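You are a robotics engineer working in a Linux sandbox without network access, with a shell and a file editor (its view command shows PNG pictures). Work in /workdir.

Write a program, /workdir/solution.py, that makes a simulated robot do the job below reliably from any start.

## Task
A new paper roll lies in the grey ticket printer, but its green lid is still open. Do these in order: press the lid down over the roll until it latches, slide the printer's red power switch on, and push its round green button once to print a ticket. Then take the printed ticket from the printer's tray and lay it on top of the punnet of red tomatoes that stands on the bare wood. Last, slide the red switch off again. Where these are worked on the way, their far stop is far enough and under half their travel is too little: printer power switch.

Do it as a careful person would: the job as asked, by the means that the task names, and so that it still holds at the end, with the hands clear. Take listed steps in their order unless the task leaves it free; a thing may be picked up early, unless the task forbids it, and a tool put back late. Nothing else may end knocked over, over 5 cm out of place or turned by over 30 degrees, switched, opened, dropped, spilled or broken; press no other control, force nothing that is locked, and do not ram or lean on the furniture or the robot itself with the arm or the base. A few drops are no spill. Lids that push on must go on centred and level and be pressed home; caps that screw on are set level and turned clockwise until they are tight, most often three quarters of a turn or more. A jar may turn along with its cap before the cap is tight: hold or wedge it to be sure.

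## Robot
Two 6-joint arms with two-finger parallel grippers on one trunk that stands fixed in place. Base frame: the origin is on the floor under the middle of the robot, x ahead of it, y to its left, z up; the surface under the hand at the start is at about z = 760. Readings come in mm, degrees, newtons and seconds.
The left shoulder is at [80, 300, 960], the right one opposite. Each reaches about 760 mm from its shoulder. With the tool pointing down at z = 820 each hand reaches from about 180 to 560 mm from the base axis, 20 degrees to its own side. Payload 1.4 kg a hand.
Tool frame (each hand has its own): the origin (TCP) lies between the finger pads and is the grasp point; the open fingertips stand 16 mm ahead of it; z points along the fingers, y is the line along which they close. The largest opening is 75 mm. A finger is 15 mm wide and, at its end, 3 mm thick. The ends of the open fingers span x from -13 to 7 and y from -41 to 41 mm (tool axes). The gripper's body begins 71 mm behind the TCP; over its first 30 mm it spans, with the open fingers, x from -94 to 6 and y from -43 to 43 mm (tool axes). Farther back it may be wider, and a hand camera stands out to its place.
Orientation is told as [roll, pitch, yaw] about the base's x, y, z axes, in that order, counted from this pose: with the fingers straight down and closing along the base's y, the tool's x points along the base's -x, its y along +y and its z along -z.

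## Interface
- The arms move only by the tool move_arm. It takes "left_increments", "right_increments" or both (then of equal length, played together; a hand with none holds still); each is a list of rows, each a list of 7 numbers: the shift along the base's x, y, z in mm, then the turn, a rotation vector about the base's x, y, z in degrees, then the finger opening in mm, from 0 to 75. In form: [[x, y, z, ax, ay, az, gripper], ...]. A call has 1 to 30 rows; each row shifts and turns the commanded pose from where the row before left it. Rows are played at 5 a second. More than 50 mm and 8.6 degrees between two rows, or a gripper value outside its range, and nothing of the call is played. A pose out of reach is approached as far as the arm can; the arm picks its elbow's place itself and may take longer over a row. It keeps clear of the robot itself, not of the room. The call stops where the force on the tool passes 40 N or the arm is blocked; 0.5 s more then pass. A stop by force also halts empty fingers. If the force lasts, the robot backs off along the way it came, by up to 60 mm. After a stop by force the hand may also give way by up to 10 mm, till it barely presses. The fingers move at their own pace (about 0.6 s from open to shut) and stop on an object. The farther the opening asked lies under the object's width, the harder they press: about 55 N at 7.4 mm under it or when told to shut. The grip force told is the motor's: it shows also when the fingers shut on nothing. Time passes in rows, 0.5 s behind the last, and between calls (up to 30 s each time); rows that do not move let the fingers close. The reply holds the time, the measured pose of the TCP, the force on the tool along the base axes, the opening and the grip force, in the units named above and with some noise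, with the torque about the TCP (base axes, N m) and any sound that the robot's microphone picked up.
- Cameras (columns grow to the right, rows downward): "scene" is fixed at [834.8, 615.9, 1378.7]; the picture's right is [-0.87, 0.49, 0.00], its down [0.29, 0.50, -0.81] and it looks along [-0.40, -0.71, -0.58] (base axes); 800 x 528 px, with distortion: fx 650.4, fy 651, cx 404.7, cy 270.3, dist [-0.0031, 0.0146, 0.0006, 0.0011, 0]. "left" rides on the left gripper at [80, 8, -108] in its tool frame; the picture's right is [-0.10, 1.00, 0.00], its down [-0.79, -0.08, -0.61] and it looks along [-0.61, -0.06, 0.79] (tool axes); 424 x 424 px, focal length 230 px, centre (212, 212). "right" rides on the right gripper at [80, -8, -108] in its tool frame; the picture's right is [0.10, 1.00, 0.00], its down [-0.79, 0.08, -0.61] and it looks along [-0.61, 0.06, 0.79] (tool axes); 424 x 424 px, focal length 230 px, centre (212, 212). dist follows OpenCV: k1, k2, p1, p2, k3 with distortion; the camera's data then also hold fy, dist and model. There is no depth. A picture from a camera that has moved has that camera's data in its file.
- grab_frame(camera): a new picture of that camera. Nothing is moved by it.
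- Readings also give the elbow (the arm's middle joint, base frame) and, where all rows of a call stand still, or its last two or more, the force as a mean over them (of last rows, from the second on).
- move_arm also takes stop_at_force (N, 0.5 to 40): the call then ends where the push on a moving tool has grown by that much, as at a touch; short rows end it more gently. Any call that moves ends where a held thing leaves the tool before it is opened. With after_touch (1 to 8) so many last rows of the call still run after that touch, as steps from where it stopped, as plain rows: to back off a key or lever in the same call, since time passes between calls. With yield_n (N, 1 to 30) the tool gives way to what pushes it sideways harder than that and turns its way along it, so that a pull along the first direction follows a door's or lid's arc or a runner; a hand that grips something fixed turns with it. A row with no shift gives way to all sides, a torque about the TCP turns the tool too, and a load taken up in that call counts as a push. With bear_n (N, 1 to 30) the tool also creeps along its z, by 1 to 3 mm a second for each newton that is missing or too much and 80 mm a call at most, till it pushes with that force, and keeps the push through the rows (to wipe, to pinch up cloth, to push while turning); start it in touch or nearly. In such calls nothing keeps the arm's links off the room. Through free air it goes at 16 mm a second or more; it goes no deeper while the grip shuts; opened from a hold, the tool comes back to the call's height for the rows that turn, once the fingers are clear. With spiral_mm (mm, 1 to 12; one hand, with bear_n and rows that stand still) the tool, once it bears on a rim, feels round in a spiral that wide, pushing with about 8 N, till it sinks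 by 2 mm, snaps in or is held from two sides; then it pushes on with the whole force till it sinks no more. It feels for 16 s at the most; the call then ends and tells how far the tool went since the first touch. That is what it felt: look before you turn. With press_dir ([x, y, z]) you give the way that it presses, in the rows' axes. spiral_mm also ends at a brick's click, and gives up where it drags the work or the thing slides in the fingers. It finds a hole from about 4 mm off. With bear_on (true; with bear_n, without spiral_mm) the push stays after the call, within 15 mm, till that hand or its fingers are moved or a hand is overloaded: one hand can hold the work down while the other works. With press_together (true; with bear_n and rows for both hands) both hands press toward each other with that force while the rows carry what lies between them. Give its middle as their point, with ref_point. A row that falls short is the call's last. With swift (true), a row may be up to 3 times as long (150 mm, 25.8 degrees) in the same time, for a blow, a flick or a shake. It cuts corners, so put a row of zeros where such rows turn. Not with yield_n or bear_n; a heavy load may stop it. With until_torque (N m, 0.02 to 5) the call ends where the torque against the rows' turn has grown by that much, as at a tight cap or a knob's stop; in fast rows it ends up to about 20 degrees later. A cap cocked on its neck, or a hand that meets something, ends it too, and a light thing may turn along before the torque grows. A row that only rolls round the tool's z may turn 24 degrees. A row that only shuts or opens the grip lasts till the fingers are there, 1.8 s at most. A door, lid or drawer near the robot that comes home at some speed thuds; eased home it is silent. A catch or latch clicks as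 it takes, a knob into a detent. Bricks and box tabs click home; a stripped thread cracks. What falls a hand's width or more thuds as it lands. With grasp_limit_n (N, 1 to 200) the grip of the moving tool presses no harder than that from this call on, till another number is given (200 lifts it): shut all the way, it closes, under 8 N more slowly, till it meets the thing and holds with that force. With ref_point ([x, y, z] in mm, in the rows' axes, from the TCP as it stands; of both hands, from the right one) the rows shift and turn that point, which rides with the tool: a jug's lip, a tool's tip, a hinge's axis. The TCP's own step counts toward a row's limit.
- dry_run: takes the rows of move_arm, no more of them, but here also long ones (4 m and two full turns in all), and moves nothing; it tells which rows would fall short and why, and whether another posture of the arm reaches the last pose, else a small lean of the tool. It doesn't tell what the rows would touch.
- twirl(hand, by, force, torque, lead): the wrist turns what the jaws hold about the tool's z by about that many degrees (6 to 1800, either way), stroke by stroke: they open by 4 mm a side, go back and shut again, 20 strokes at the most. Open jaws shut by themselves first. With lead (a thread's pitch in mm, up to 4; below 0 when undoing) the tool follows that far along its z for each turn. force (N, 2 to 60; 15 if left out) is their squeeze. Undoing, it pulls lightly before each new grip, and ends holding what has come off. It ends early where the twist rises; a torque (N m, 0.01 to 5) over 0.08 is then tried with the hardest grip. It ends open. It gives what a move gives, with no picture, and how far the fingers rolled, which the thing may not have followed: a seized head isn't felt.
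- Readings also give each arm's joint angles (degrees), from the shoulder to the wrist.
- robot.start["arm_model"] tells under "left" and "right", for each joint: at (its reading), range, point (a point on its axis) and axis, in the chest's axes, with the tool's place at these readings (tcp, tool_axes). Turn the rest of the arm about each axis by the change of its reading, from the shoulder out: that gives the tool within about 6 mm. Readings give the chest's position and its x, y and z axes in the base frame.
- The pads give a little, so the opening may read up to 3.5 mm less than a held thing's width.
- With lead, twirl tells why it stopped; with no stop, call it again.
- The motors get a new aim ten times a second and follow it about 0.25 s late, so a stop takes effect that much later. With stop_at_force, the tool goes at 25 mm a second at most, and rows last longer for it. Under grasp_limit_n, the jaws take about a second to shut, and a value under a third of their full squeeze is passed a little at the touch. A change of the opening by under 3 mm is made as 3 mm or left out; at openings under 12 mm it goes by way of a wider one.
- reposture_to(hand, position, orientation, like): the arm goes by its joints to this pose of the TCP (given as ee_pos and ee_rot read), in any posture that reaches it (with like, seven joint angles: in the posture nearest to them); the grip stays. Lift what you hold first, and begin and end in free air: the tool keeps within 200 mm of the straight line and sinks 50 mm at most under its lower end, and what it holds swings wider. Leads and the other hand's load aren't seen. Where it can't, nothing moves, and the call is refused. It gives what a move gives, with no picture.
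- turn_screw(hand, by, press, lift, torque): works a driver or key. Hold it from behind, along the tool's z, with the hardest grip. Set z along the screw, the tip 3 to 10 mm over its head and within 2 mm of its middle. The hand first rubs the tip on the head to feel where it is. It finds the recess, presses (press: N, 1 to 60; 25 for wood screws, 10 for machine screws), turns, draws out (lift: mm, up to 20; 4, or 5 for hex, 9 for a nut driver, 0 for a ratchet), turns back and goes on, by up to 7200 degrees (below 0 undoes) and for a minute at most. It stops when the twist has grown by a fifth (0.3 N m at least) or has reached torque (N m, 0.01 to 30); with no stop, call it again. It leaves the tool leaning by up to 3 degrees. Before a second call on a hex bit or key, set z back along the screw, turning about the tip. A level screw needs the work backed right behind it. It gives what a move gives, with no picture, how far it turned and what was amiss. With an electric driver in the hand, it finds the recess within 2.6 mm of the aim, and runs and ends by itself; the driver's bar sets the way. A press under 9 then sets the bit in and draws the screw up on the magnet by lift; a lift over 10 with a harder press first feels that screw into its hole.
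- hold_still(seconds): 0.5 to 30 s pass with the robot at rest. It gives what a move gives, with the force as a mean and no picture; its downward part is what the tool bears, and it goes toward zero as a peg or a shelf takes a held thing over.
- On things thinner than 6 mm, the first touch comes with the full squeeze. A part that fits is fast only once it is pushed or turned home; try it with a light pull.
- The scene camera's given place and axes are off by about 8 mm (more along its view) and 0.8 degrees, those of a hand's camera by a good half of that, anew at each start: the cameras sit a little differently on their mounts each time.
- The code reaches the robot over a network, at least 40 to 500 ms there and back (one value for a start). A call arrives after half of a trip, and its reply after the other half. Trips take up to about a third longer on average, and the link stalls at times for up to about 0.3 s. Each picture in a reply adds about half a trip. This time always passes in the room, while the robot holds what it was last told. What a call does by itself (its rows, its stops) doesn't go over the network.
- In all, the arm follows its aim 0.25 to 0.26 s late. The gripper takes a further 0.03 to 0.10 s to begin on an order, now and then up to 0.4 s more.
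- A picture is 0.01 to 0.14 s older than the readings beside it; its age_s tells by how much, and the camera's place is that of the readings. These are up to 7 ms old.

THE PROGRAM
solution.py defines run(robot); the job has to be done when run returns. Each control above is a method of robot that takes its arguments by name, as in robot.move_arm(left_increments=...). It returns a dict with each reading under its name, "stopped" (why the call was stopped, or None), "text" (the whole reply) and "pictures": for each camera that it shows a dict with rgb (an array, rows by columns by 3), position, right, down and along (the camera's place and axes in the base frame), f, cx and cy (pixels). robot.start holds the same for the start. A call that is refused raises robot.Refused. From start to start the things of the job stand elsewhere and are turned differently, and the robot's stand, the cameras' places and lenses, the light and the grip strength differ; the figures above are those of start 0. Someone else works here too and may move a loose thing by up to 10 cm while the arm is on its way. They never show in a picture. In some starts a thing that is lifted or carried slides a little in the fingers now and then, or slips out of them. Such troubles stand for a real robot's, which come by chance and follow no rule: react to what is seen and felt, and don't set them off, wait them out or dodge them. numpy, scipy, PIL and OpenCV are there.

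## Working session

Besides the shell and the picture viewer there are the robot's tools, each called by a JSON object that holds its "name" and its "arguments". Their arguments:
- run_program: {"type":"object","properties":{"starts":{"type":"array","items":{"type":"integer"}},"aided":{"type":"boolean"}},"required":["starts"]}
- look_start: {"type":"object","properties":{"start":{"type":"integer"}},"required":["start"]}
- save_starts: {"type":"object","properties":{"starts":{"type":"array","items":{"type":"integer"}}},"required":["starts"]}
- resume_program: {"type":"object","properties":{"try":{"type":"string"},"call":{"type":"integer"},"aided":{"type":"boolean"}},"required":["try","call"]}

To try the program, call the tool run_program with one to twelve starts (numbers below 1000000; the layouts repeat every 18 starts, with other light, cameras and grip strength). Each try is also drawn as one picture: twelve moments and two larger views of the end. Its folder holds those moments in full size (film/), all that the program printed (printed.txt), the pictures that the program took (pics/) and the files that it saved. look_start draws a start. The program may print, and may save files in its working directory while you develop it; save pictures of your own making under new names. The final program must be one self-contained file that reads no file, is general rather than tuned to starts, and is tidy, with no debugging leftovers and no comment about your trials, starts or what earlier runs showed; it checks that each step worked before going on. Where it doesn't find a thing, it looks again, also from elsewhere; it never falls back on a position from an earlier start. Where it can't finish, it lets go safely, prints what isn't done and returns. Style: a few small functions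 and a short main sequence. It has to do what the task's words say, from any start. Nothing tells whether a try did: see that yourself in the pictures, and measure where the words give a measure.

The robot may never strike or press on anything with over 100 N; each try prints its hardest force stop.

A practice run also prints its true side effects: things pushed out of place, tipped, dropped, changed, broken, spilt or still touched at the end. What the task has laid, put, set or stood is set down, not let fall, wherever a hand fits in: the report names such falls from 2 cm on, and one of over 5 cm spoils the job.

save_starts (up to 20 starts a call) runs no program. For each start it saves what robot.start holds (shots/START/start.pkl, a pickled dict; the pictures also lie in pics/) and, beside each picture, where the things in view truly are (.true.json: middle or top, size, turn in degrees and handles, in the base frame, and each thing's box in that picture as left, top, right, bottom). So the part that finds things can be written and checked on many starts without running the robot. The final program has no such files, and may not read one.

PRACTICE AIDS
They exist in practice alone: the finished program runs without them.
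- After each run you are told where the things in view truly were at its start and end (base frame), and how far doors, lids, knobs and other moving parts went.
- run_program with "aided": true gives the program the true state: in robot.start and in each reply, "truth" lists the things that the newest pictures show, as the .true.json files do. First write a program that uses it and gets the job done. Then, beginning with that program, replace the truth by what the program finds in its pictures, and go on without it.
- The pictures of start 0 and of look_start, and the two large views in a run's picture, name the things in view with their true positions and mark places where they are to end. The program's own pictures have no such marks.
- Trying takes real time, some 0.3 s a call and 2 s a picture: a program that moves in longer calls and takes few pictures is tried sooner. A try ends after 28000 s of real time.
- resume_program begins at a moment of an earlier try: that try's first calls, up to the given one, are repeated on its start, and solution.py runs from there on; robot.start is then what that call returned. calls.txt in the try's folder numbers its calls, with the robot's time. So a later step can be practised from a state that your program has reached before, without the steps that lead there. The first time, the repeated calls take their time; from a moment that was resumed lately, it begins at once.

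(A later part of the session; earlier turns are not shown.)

View /workdir/w/m0.png

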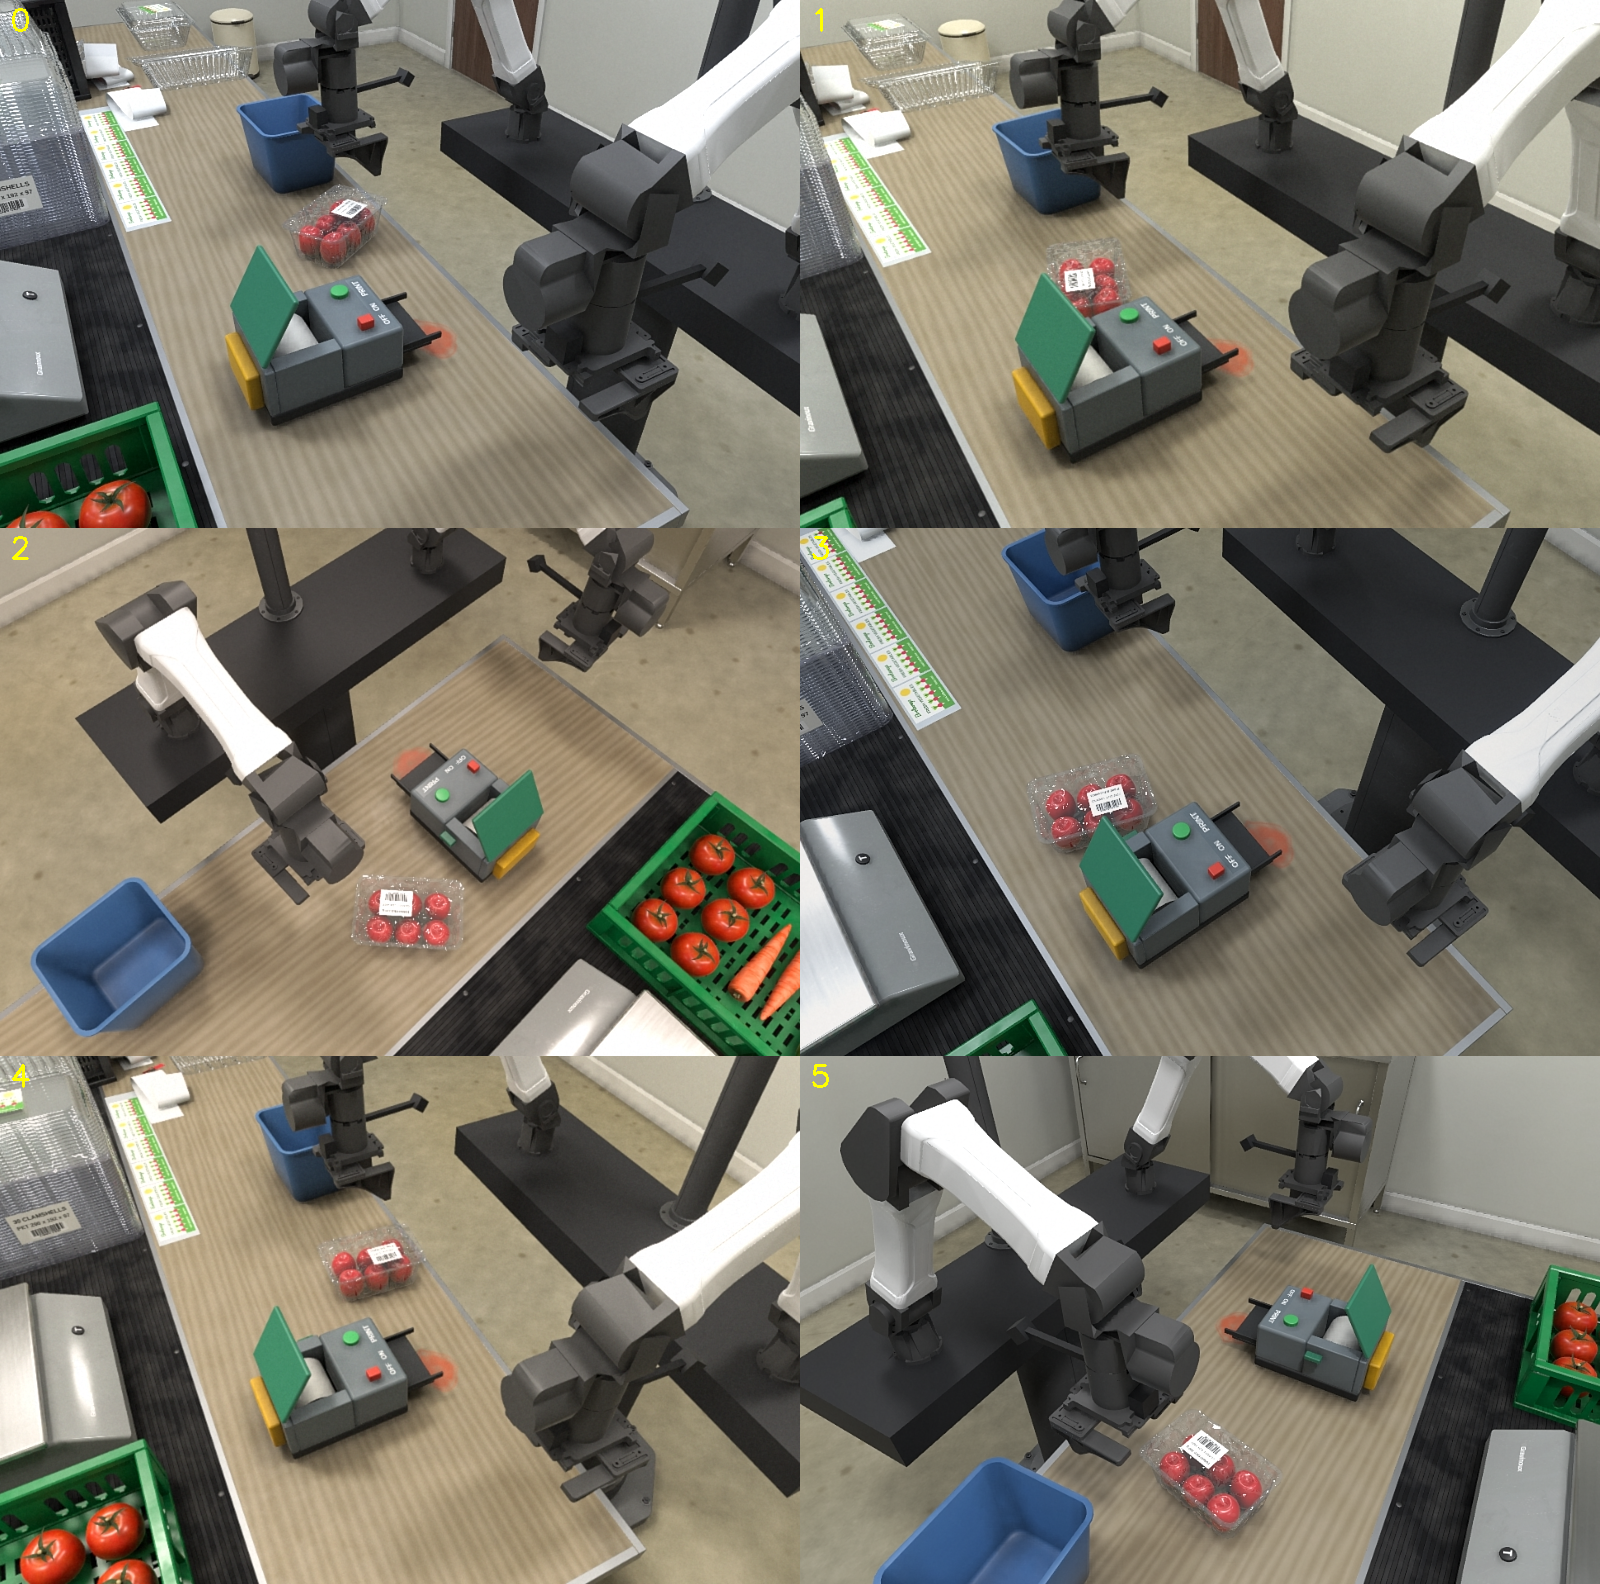

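View /workdir/w/m1.png

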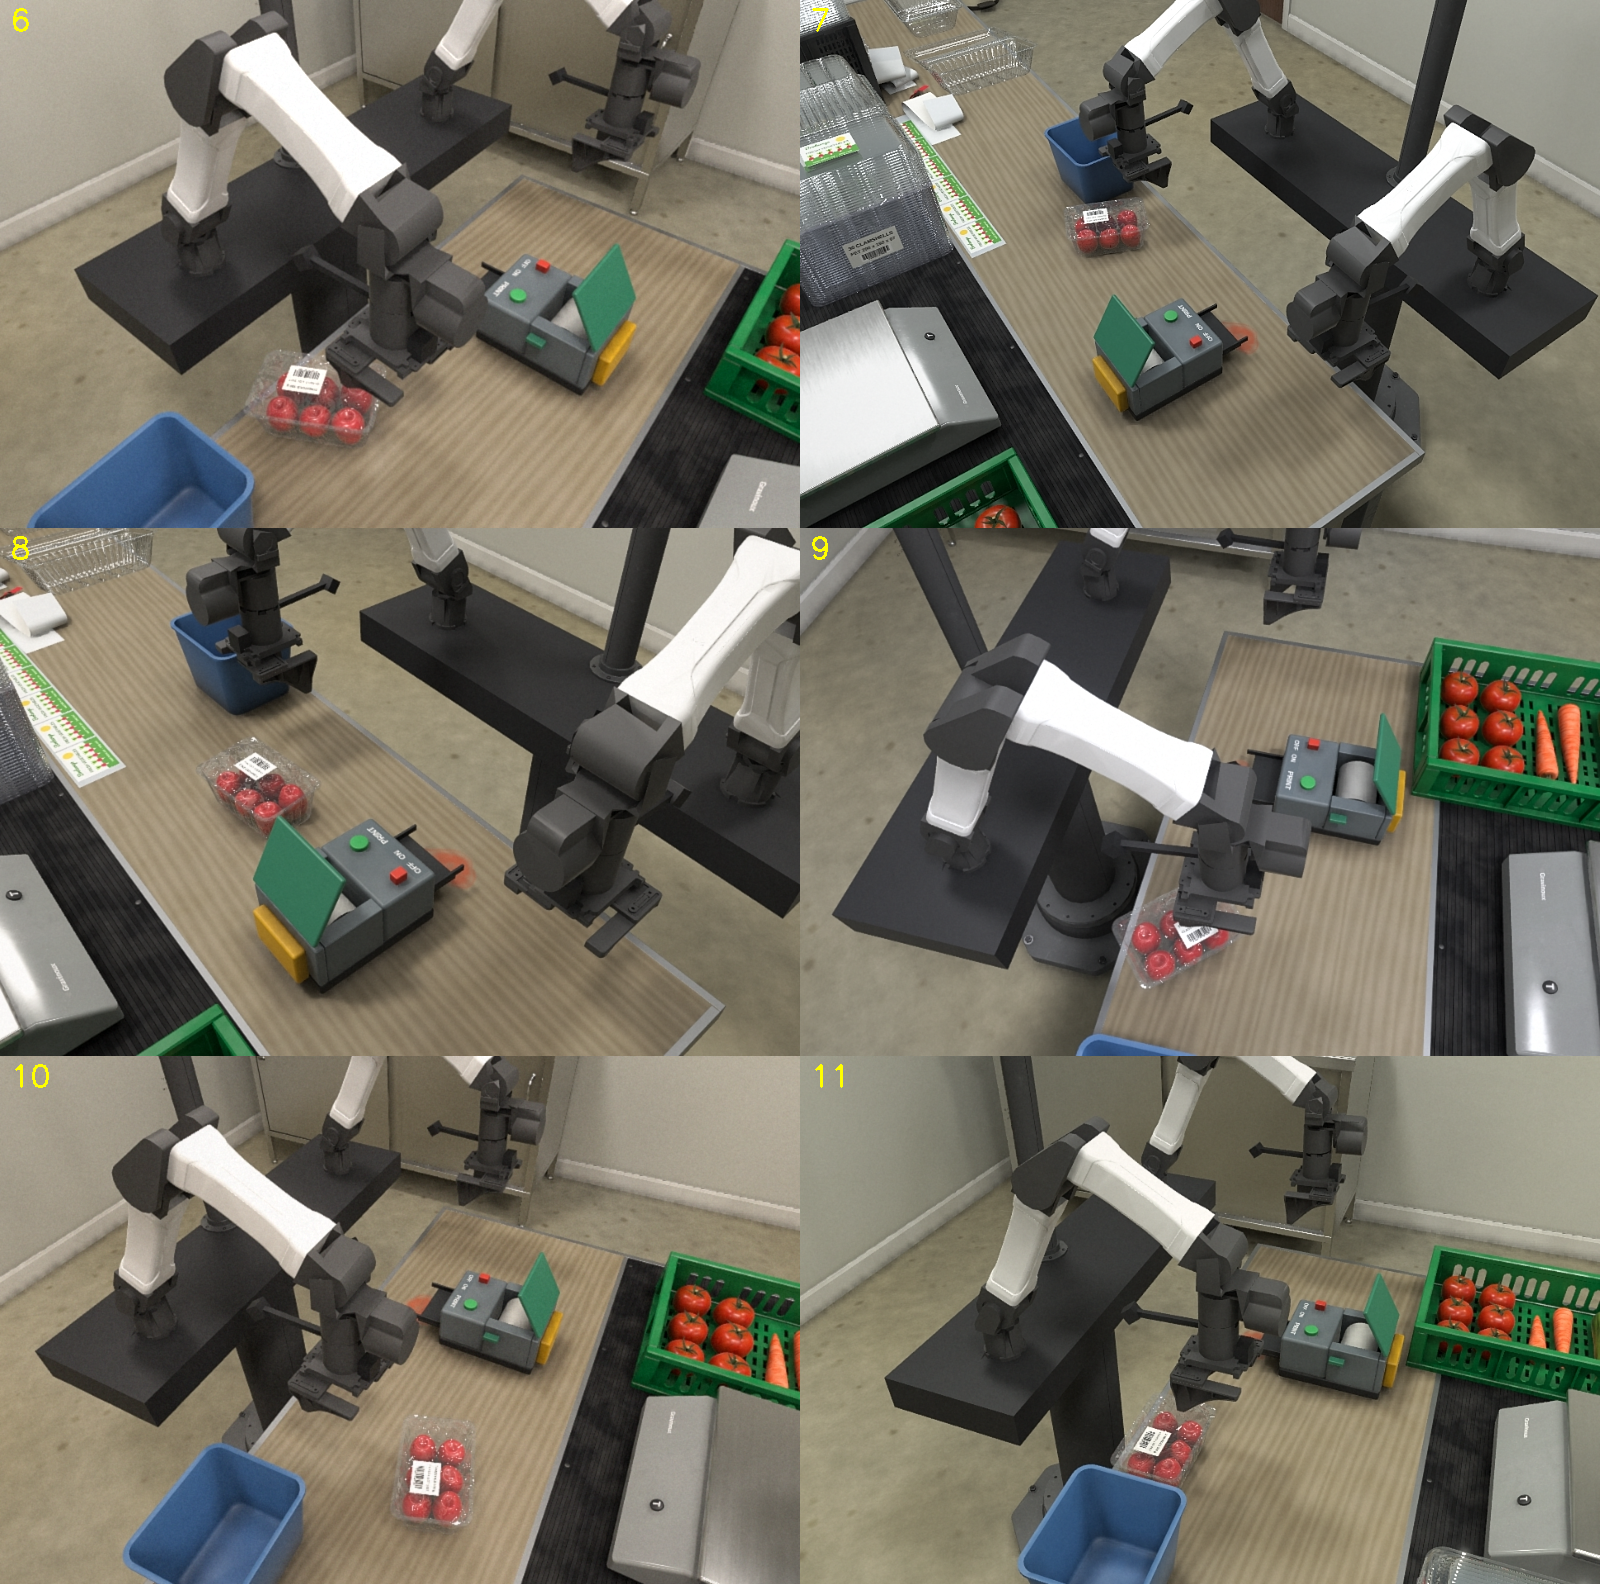

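View /workdir/w/m2.png

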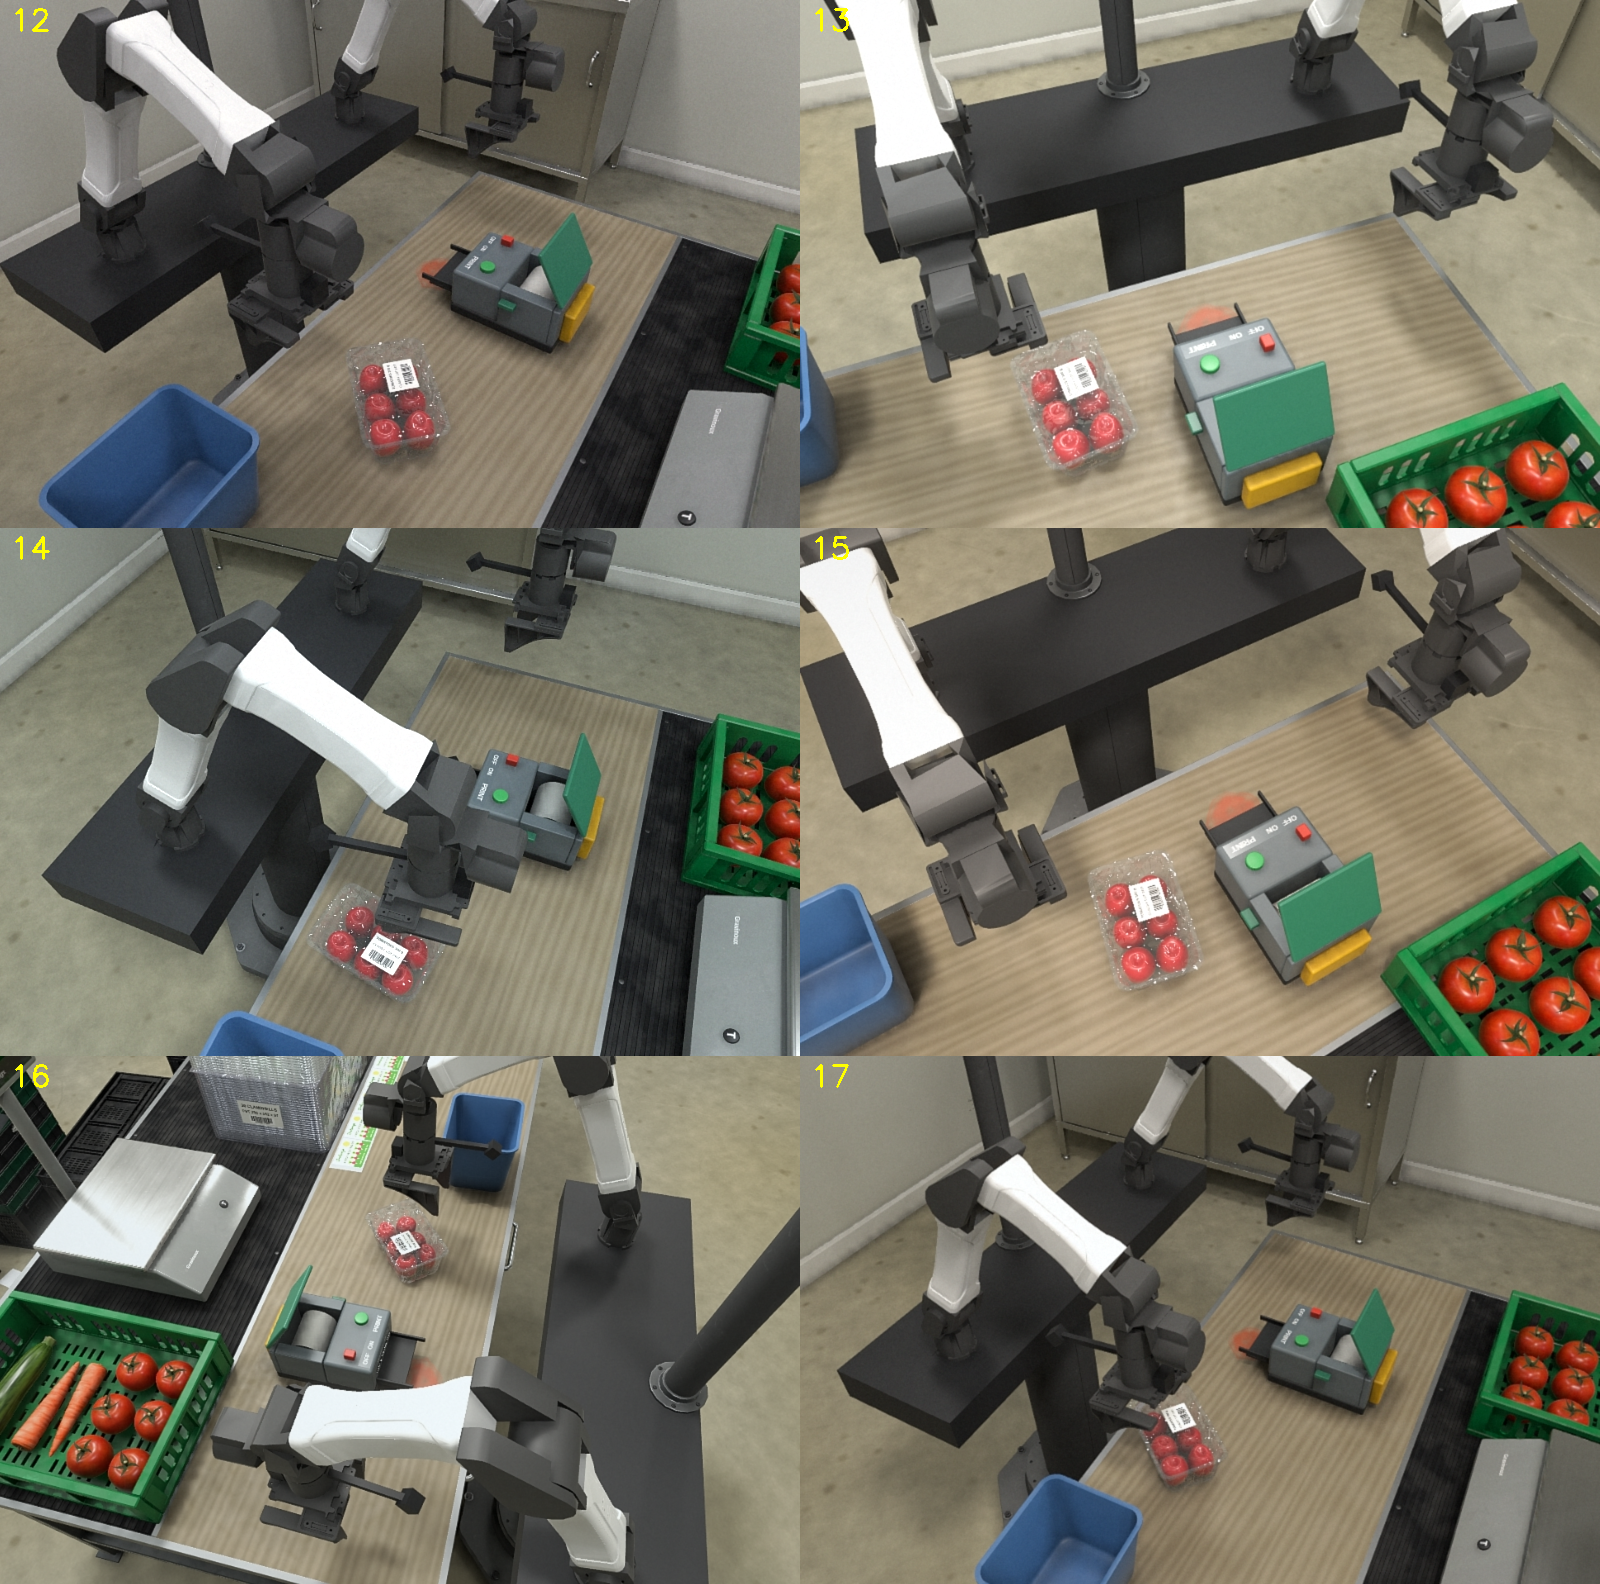

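```bash
cd /workdir; python3 -c "
import json,pickle,numpy as np
for i in range(18):
    T={}
    for c in ['scene','left','right']:
        for t in json.load(open(f'shots/{i}/pics/000_{c}.true.json'))['things']: T[t['name']]=t
    d=pickle.load(open(f'shots/{i}/start.pkl','rb'))
    p=T['ticket printer']; a=np.radians(p['yaw']+90); R=np.array([[np.cos(a),-np.sin(a),0],[np.sin(a),np.cos(a),0],[0,0,1]])
    c=np.array(p['centre']); loc=lambda v: np.round(R.T@(np.array(v)-c)).astype(int).tolist()
    print(i,p['centre'],p['yaw'],p['size'],p['foot_top_z'],'lid',T['printer lid']['now'],loc(T['printer lid']['pivot']),'sw',loc(T['printer power switch']['centre']),'bt',loc(T['print button']['centre']),'pun',T['tomato punnet']['centre'],T['tomato punnet']['yaw'],T['tomato punnet']['size'], 'tub',T.get('scrap tub',{}).get('centre'))
    print('    ',d['left_ee_pos'],d['right_ee_pos'],d['chest position'],d['pictures']['scene']['position'],d['pictures']['scene']['f'],d['pictures']['right']['f'],T['printer power switch']['axis'])
"
python3 -c "
import cv2,numpy as np
def crop(i,x0,y0,x1,y1,s): return cv2.resize(cv2.imread(f'shots/{i}/pics/000_scene.png')[y0:y1,x0:x1],None,fx=s,fy=s,interpolation=cv2.INTER_CUBIC)
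a=crop(16,250,190,450,350,4);b=crop(8,240,280,490,480,3.2)
c=crop(12,410,200,610,360,4);d=crop(3,260,250,510,450,3.2)
cv2.imwrite('w/z.png',np.vstack([np.hstack([a,b]),np.hstack([c,d])]))
"
```

```text
0 [596.0, 20.0, 806.0] -90.0 [130.0, 263.0, 92.0] [760.0, 852.0] lid 59.6 [114, 0, 51] sw [-23, 43, 53] bt [-21, -32, 50] pun [475.0, -251.0, 793.0] -148.0 [166.0, 108.0, 66.0] tub [450.0, -535.0, 825.0]
     [398.7, 301.2, 885.6] [398.5, -300.1, 884.6] [-0.1, -0.1, 959.9] [ 834.8  615.9 1378.7] 650.4 229.9 [0.0, -1.0, 0.0]
1 [546.0, 20.0, 806.0] -90.0 [130.0, 263.0, 92.0] [760.0, 852.0] lid 59.6 [114, 0, 51] sw [-23, 43, 53] bt [-21, -32, 50] pun [507.0, -173.0, 793.0] 68.0 [166.0, 108.0, 66.0] tub [400.0, -535.0, 825.0]
     [396.6, 302.9, 885.4] [393.6, -302.7, 884.4] [0.1, 0.1, 959.9] [ 831.3  602.4 1379.9] 683.8 229.9 [0.0, -1.0, 0.0]
2 [496.0, -30.0, 806.0] -90.0 [130.0, 263.0, 92.0] [760.0, 852.0] lid 59.6 [114, 0, 51] sw [-23, 43, 53] bt [-21, -32, 50] pun [574.0, -230.0, 793.0] -136.0 [166.0, 108.0, 66.0] tub [350.0, -585.0, 825.0]
     [399.5, 303.4, 885.6] [397.5, -300.0, 884.5] [-0.2, 0.0, 960.0] [ 763.7 -403.3 1687. ] 577.9 229.9 [0.0, -1.0, 0.0]
3 [596.0, 70.0, 806.0] -90.0 [130.0, 263.0, 92.0] [760.0, 852.0] lid 59.6 [114, 0, 51] sw [-23, 43, 53] bt [-21, -32, 50] pun [638.0, -96.0, 793.0] 163.0 [166.0, 108.0, 66.0] tub [450.0, -485.0, 825.0]
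     [397.6, 299.4, 885.4] [397.3, -303.1, 884.4] [-0.0, -0.1, 960.0] [ 816.5  429.6 1663.5] 708.5 229.9 [0.0, -1.0, 0.0]
4 [596.0, 20.0, 806.0] -90.0 [130.0, 263.0, 92.0] [760.0, 852.0] lid 59.6 [114, 0, 51] sw [-23, 43, 53] bt [-21, -32, 50] pun [461.0, -198.0, 793.0] 175.0 [166.0, 108.0, 66.0] tub [450.0, -535.0, 825.0]
     [393.1, 298.5, 889.6] [398.4, -300.7, 885.0] [-0.2, 0.1, 960.0] [ 752.4  517.8 1539.1] 600.6 229.9 [0.0, -1.0, 0.0]
5 [546.0, 70.0, 806.0] -90.0 [130.0, 263.0, 92.0] [760.0, 852.0] lid 59.6 [114, 0, 51] sw [-23, 43, 53] bt [-21, -32, 50] pun [531.0, -247.0, 793.0] 166.0 [166.0, 108.0, 66.0] tub [400.0, -485.0, 825.0]
     [397.2, 302.9, 886.0] [397.9, -300.9, 885.0] [-0.0, 0.0, 960.0] [ 739.6 -646.5 1441.2] 561.7 229.9 [0.0, -1.0, 0.0]
6 [496.0, -30.0, 806.0] -90.0 [130.0, 263.0, 92.0] [760.0, 852.0] lid 59.6 [114, 0, 51] sw [-23, 43, 53] bt [-21, -32, 50] pun [347.0, -346.0, 793.0] -151.0 [166.0, 108.0, 66.0] tub [350.0, -585.0, 825.0]
     [397.4, 299.9, 885.1] [398.9, -301.9, 884.7] [-0.0, -0.1, 960.0] [ 742.1 -650.  1469.8] 610.0 229.9 [0.0, -1.0, 0.0]
7 [596.0, 70.0, 806.0] -90.0 [130.0, 263.0, 92.0] [760.0, 852.0] lid 59.6 [114, 0, 51] sw [-23, 43, 53] bt [-21, -32, 50] pun [526.0, -292.0, 793.0] -22.0 [166.0, 108.0, 66.0] tub [450.0, -485.0, 825.0]
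     [395.8, 299.5, 885.6] [398.0, -300.0, 884.5] [0.1, -0.1, 960.1] [ 994.2  758.9 1796.9] 708.5 229.9 [0.0, -1.0, 0.0]
8 [546.0, 70.0, 806.0] -90.0 [130.0, 263.0, 92.0] [760.0, 852.0] lid 59.6 [114, 0, 51] sw [-23, 43, 53] bt [-21, -32, 50] pun [541.0, -186.0, 793.0] -82.0 [166.0, 108.0, 66.0] tub [400.0, -485.0, 825.0]
     [396.3, 300.6, 885.4] [397.2, -299.9, 884.0] [0.1, 0.1, 960.0] [ 871.   533.1 1505.5] 700.1 229.9 [0.0, -1.0, 0.0]
9 [546.0, -30.0, 806.0] -90.0 [130.0, 263.0, 92.0] [760.0, 852.0] lid 59.6 [114, 0, 51] sw [-23, 43, 53] bt [-21, -32, 50] pun [387.0, -327.0, 793.0] 43.0 [166.0, 108.0, 66.0] tub [400.0, -585.0, 825.0]
     [397.1, 302.0, 885.1] [397.0, -299.7, 884.6] [-0.0, -0.2, 960.0] [ 492.6 -609.7 1630. ] 601.9 229.9 [0.0, -1.0, 0.0]
10 [546.0, 20.0, 806.0] -90.0 [130.0, 263.0, 92.0] [760.0, 852.0] lid 59.6 [114, 0, 51] sw [-23, 43, 53] bt [-21, -32, 50] pun [594.0, -319.0, 793.0] -71.0 [166.0, 108.0, 66.0] tub [400.0, -535.0, 825.0]
     [397.0, 299.9, 884.7] [398.7, -303.2, 884.7] [0.3, 0.1, 959.9] [ 743.6 -710.  1518. ] 544.0 229.9 [0.0, -1.0, 0.0]
11 [546.0, -30.0, 806.0] -90.0 [130.0, 263.0, 92.0] [760.0, 852.0] lid 59.6 [114, 0, 51] sw [-23, 43, 53] bt [-21, -32, 50] pun [376.0, -356.0, 793.0] -90.0 [166.0, 108.0, 66.0] tub [400.0, -585.0, 825.0]
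     [393.3, 300.1, 890.7] [397.3, -303.2, 884.6] [-0.1, 0.1, 959.9] [  703.7 -1042.6  1608. ] 708.5 229.9 [0.0, -1.0, 0.0]
12 [596.0, 20.0, 806.0] -90.0 [130.0, 263.0, 92.0] [760.0, 852.0] lid 59.6 [114, 0, 51] sw [-23, 43, 53] bt [-21, -32, 50] pun [574.0, -270.0, 793.0] 136.0 [166.0, 108.0, 66.0] tub [450.0, -535.0, 825.0]
     [397.4, 299.6, 885.1] [397.9, -302.9, 884.6] [0.0, -0.1, 960.0] [ 853.7 -668.  1430.3] 572.6 229.9 [0.0, -1.0, 0.0]
13 [546.0, -30.0, 806.0] -90.0 [130.0, 263.0, 92.0] [760.0, 852.0] lid 59.6 [114, 0, 51] sw [-23, 43, 53] bt [-21, -32, 50] pun [490.0, -225.0, 793.0] -174.0 [166.0, 108.0, 66.0] tub [400.0, -585.0, 825.0]
     [397.3, 300.1, 889.5] [397.7, -300.7, 884.4] [-0.2, -0.1, 960.0] [ 943.9 -235.4 1560.9] 708.5 229.9 [0.0, -1.0, 0.0]
14 [496.0, -30.0, 806.0] -90.0 [130.0, 263.0, 92.0] [760.0, 852.0] lid 59.6 [114, 0, 51] sw [-23, 43, 53] bt [-21, -32, 50] pun [384.0, -335.0, 793.0] -10.0 [166.0, 108.0, 66.0] tub [350.0, -585.0, 825.0]
     [395.7, 297.3, 886.3] [397.9, -299.4, 884.3] [-0.2, -0.1, 960.1] [ 529.1 -636.3 1573.9] 592.2 229.9 [0.0, -1.0, 0.0]
15 [546.0, 20.0, 806.0] -90.0 [130.0, 263.0, 92.0] [760.0, 852.0] lid 59.6 [114, 0, 51] sw [-23, 43, 53] bt [-21, -32, 50] pun [510.0, -164.0, 793.0] 168.0 [166.0, 108.0, 66.0] tub [400.0, -535.0, 825.0]
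     [399.4, 299.7, 884.3] [397.0, -301.2, 884.2] [0.1, 0.1, 960.1] [ 827.5 -259.5 1648.6] 703.9 229.9 [0.0, -1.0, 0.0]
16 [496.0, 20.0, 806.0] -90.0 [130.0, 263.0, 92.0] [760.0, 852.0] lid 59.6 [114, 0, 51] sw [-23, 43, 53] bt [-21, -32, 50] pun [452.0, -245.0, 793.0] 130.0 [166.0, 108.0, 66.0] tub [350.0, -535.0, 825.0]
     [397.8, 302.7, 885.9] [397.4, -302.6, 884.3] [0.1, -0.1, 960.1] [ 278.8  494.6 1652.3] 568.0 229.9 [0.0, -1.0, 0.0]
17 [596.0, 20.0, 806.0] -90.0 [130.0, 263.0, 92.0] [760.0, 852.0] lid 59.6 [114, 0, 51] sw [-23, 43, 53] bt [-21, -32, 50] pun [464.0, -260.0, 793.0] 141.0 [166.0, 108.0, 66.0] tub [450.0, -535.0, 825.0]
     [397.7, 299.7, 885.0] [393.9, -302.9, 884.4] [0.1, -0.1, 960.0] [ 826.1 -873.8 1711.3] 708.5 229.9 [0.0, -1.0, 0.0]
```

View /workdir/w/z.png

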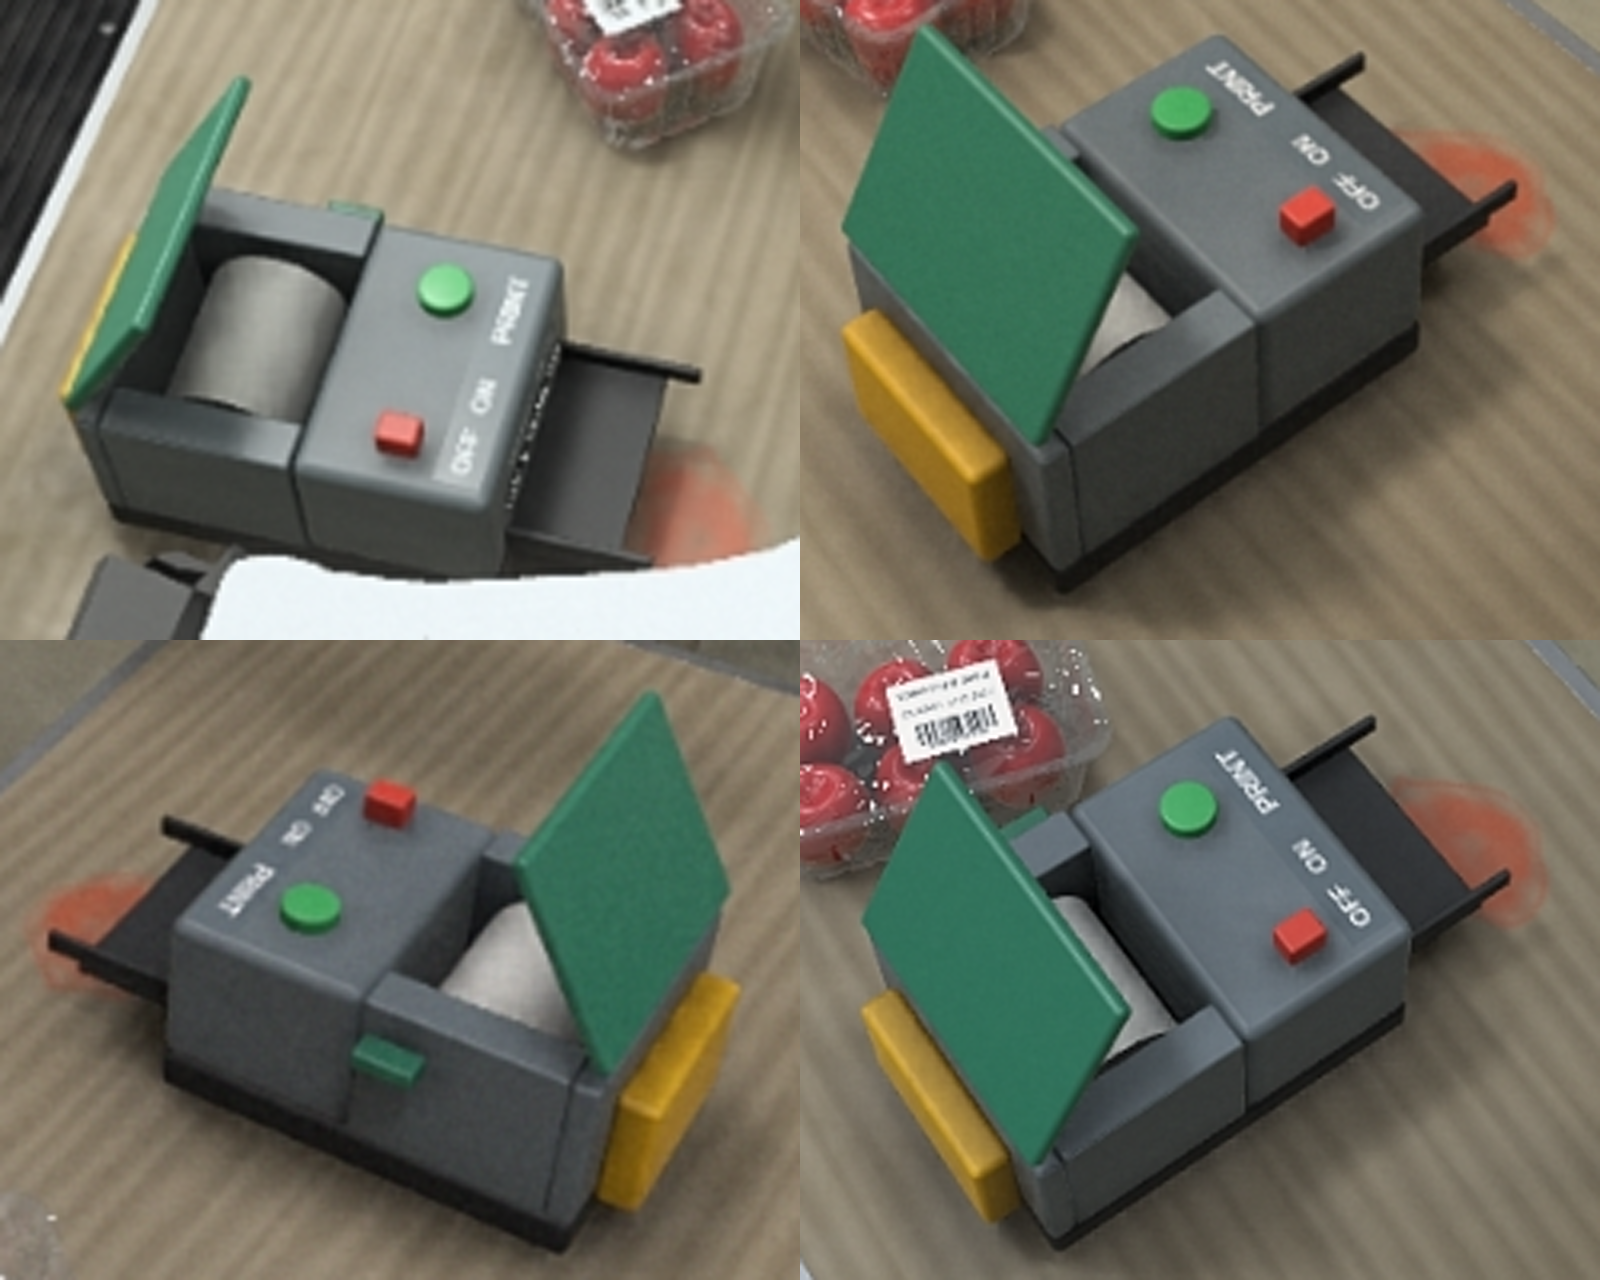

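```bash
cd /workdir; cat > w/kin.py <<'E'
import numpy as np,pickle
from scipy.spatial.transform import Rotation as Ro
from scipy.optimize import least_squares
D=pickle.load(open('/workdir/shots/0/start.pkl','rb'))
AM=D['arm_model']
DOWN=np.diag([-1.,1,-1])
def rpy(r): return Ro.from_euler('xyz',r,degrees=True).as_matrix()@DOWN
def fk(h,q,pts=False):
    m=AM[h];R=np.eye(3);t=np.zeros(3);P=[]
    for i in range(7):
        a=np.array(m['axis'][i]);p=np.array(m['point'][i])
        P.append(R@p+t+[0,0,960])
        if not a.any(): continue
        r=Ro.from_rotvec(a/np.linalg.norm(a)*np.radians(q[i]-m['at'][i])).as_matrix()
        t=t+R@(p-r@p);R=R@r
    p=R@np.array(m['tcp'])+t+[0,0,960];Rt=R@np.array(m['tool_axes']).T
    return (p,Rt,P) if pts else (p,Rt)
def ik(h,p,R,q0=None):
    m=AM[h];idx=[0,1,3,4,5,6];rg=np.array(m['range'])[idx]
    q0=np.array(m['at'] if q0 is None else q0,float)
    def f(x):
        q=np.zeros(7);q[idx]=x;pp,RR=fk(h,q)
        return np.r_[pp-p,200*Ro.from_matrix(RR@R.T).as_rotvec()]
    s=least_squares(f,np.clip(q0[idx],rg[:,0]+.01,rg[:,1]-.01),bounds=(rg[:,0],rg[:,1]),max_nfev=60)
    q=np.zeros(7);q[idx]=s.x
    return q,np.linalg.norm(s.fun),np.min(np.minimum(s.x-rg[:,0],rg[:,1]-s.x))
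def Rz(a): return Ro.from_euler('z',a,degrees=True).as_matrix()
def Ry(a): return Ro.from_euler('y',a,degrees=True).as_matrix()
def Rx(a): return Ro.from_euler('x',a,degrees=True).as_matrix()
def tool(az,tilt,roll=0): return Rz(az)@Ry(-tilt)@DOWN@Rz(roll)
E
cd w; python3 -c "
from kin import *
np.set_printoptions(precision=0,suppress=True)
for h,s in (('right',1),('left',-1)):
  for name,off in (('lidtop',(80,0,135)),('lidshut',(30,0,70)),('switch',(-23,50,70)),('button',(-21,-32,66))):
    for c in ((596,70),(596,-30),(496,-30),(496,70)):
        p=np.array([c[0],c[1],806.])+off
        out=[]
        for tilt in (0,10,20,30,40,50,60):
            az=np.degrees(np.arctan2(p[1]+s*300,p[0]-60))
            q,e,m=ik(h,p,tool(az,tilt))
            out.append(f'{tilt}:{m:.0f}' if e<1 else f'{tilt}:X')
        print(h,name,c,f'az {az:.0f}',*out)
"
```

```text
right lidtop (596, 70) az 31 0:X 10:X 20:X 30:X 40:X 50:X 60:X
right lidtop (596, -30) az 24 0:X 10:X 20:X 30:X 40:X 50:X 60:51
right lidtop (496, -30) az 28 0:X 10:X 20:X 30:X 40:50 50:71 60:83
right lidtop (496, 70) az 36 0:X 10:X 20:X 30:X 40:X 50:49 60:70
right lidshut (596, 70) az 33 0:X 10:X 20:X 30:X 40:X 50:28 60:57
right lidshut (596, -30) az 26 0:X 10:X 20:X 30:X 40:38 50:64 60:71
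right lidshut (496, -30) az 30 0:X 10:X 20:27 30:51 40:71 50:75 60:64
right lidshut (496, 70) az 38 0:X 10:X 20:X 30:22 40:60 50:74 60:74
right switch (596, 70) az 39 0:X 10:X 20:X 30:X 40:X 50:42 60:63
right switch (596, -30) az 32 0:X 10:X 20:X 30:X 40:54 50:72 60:75
right switch (496, -30) az 38 0:X 10:X 20:33 30:54 40:73 50:70 60:59
right switch (496, 70) az 45 0:X 10:X 20:X 30:32 40:62 50:76 60:73
right button (596, 70) az 33 0:X 10:X 20:X 30:X 40:48 50:69 60:73
right button (596, -30) az 25 0:X 10:X 20:X 30:45 40:67 50:80 60:69
right button (496, -30) az 30 0:X 10:23 20:43 30:61 40:70 50:57 60:47
right button (496, 70) az 39 0:X 10:X 20:29 30:52 40:72 50:74 60:63
left lidtop (596, 70) az -20 0:X 10:X 20:X 30:X 40:X 50:29 60:59
left lidtop (596, -30) az -28 0:X 10:X 20:X 30:X 40:X 50:X 60:26
left lidtop (496, -30) az -33 0:X 10:X 20:X 30:X 40:30 50:62 60:79
left lidtop (496, 70) az -24 0:X 10:X 20:X 30:27 40:53 50:74 60:78
left lidshut (596, 70) az -22 0:X 10:X 20:X 30:X 40:50 50:71 60:75
left lidshut (596, -30) az -30 0:X 10:X 20:X 30:X 40:X 50:48 60:65
left lidshut (496, -30) az -35 0:X 10:X 20:X 30:43 40:65 50:79 60:71
left lidshut (496, 70) az -26 0:X 10:X 20:33 30:54 40:73 50:69 60:58
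left switch (596, 70) az -19 0:X 10:X 20:24 30:50 40:70 50:77 60:65
left switch (596, -30) az -29 0:X 10:X 20:X 30:37 40:63 50:77 60:72
left switch (496, -30) az -34 0:X 10:15 20:38 30:57 40:76 50:63 60:53
left switch (496, 70) az -24 0:8 10:29 20:46 30:63 40:62 50:51 60:41
left button (596, 70) az -27 0:X 10:X 20:X 30:41 40:65 50:78 60:71
left button (596, -30) az -35 0:X 10:X 20:X 30:X 40:36 50:63 60:70
left button (496, -30) az -41 0:X 10:X 20:21 30:49 40:70 50:79 60:67
left button (496, 70) az -32 0:X 10:19 20:41 30:59 40:73 50:61 60:50
```

```bash
cd /workdir; python3 -c "
import cv2,numpy as np
def crop(i,x0,y0,x1,y1,s,c='scene'): return cv2.resize(cv2.imread(f'shots/{i}/pics/000_{c}.png')[y0:y1,x0:x1],None,fx=s,fy=s,interpolation=cv2.INTER_CUBIC)
g=lambda im:(255*(im/255.)**0.6).astype(np.uint8)
a=crop(8,170,0,370,200,3);b=crop(5,420,0,620,200,3);c=crop(13,580,30,780,230,3)
r=cv2.resize(cv2.imread('shots/2/pics/000_right.png'),(600,600));l=cv2.resize(cv2.imread('shots/2/pics/000_left.png'),(600,600));d=crop(16,320,0,520,200,3)
cv2.imwrite('w/z.png',g(np.vstack([np.hstack([a,b,c]),np.hstack([d,r,l])])))
"
```

```text
(no output)
```

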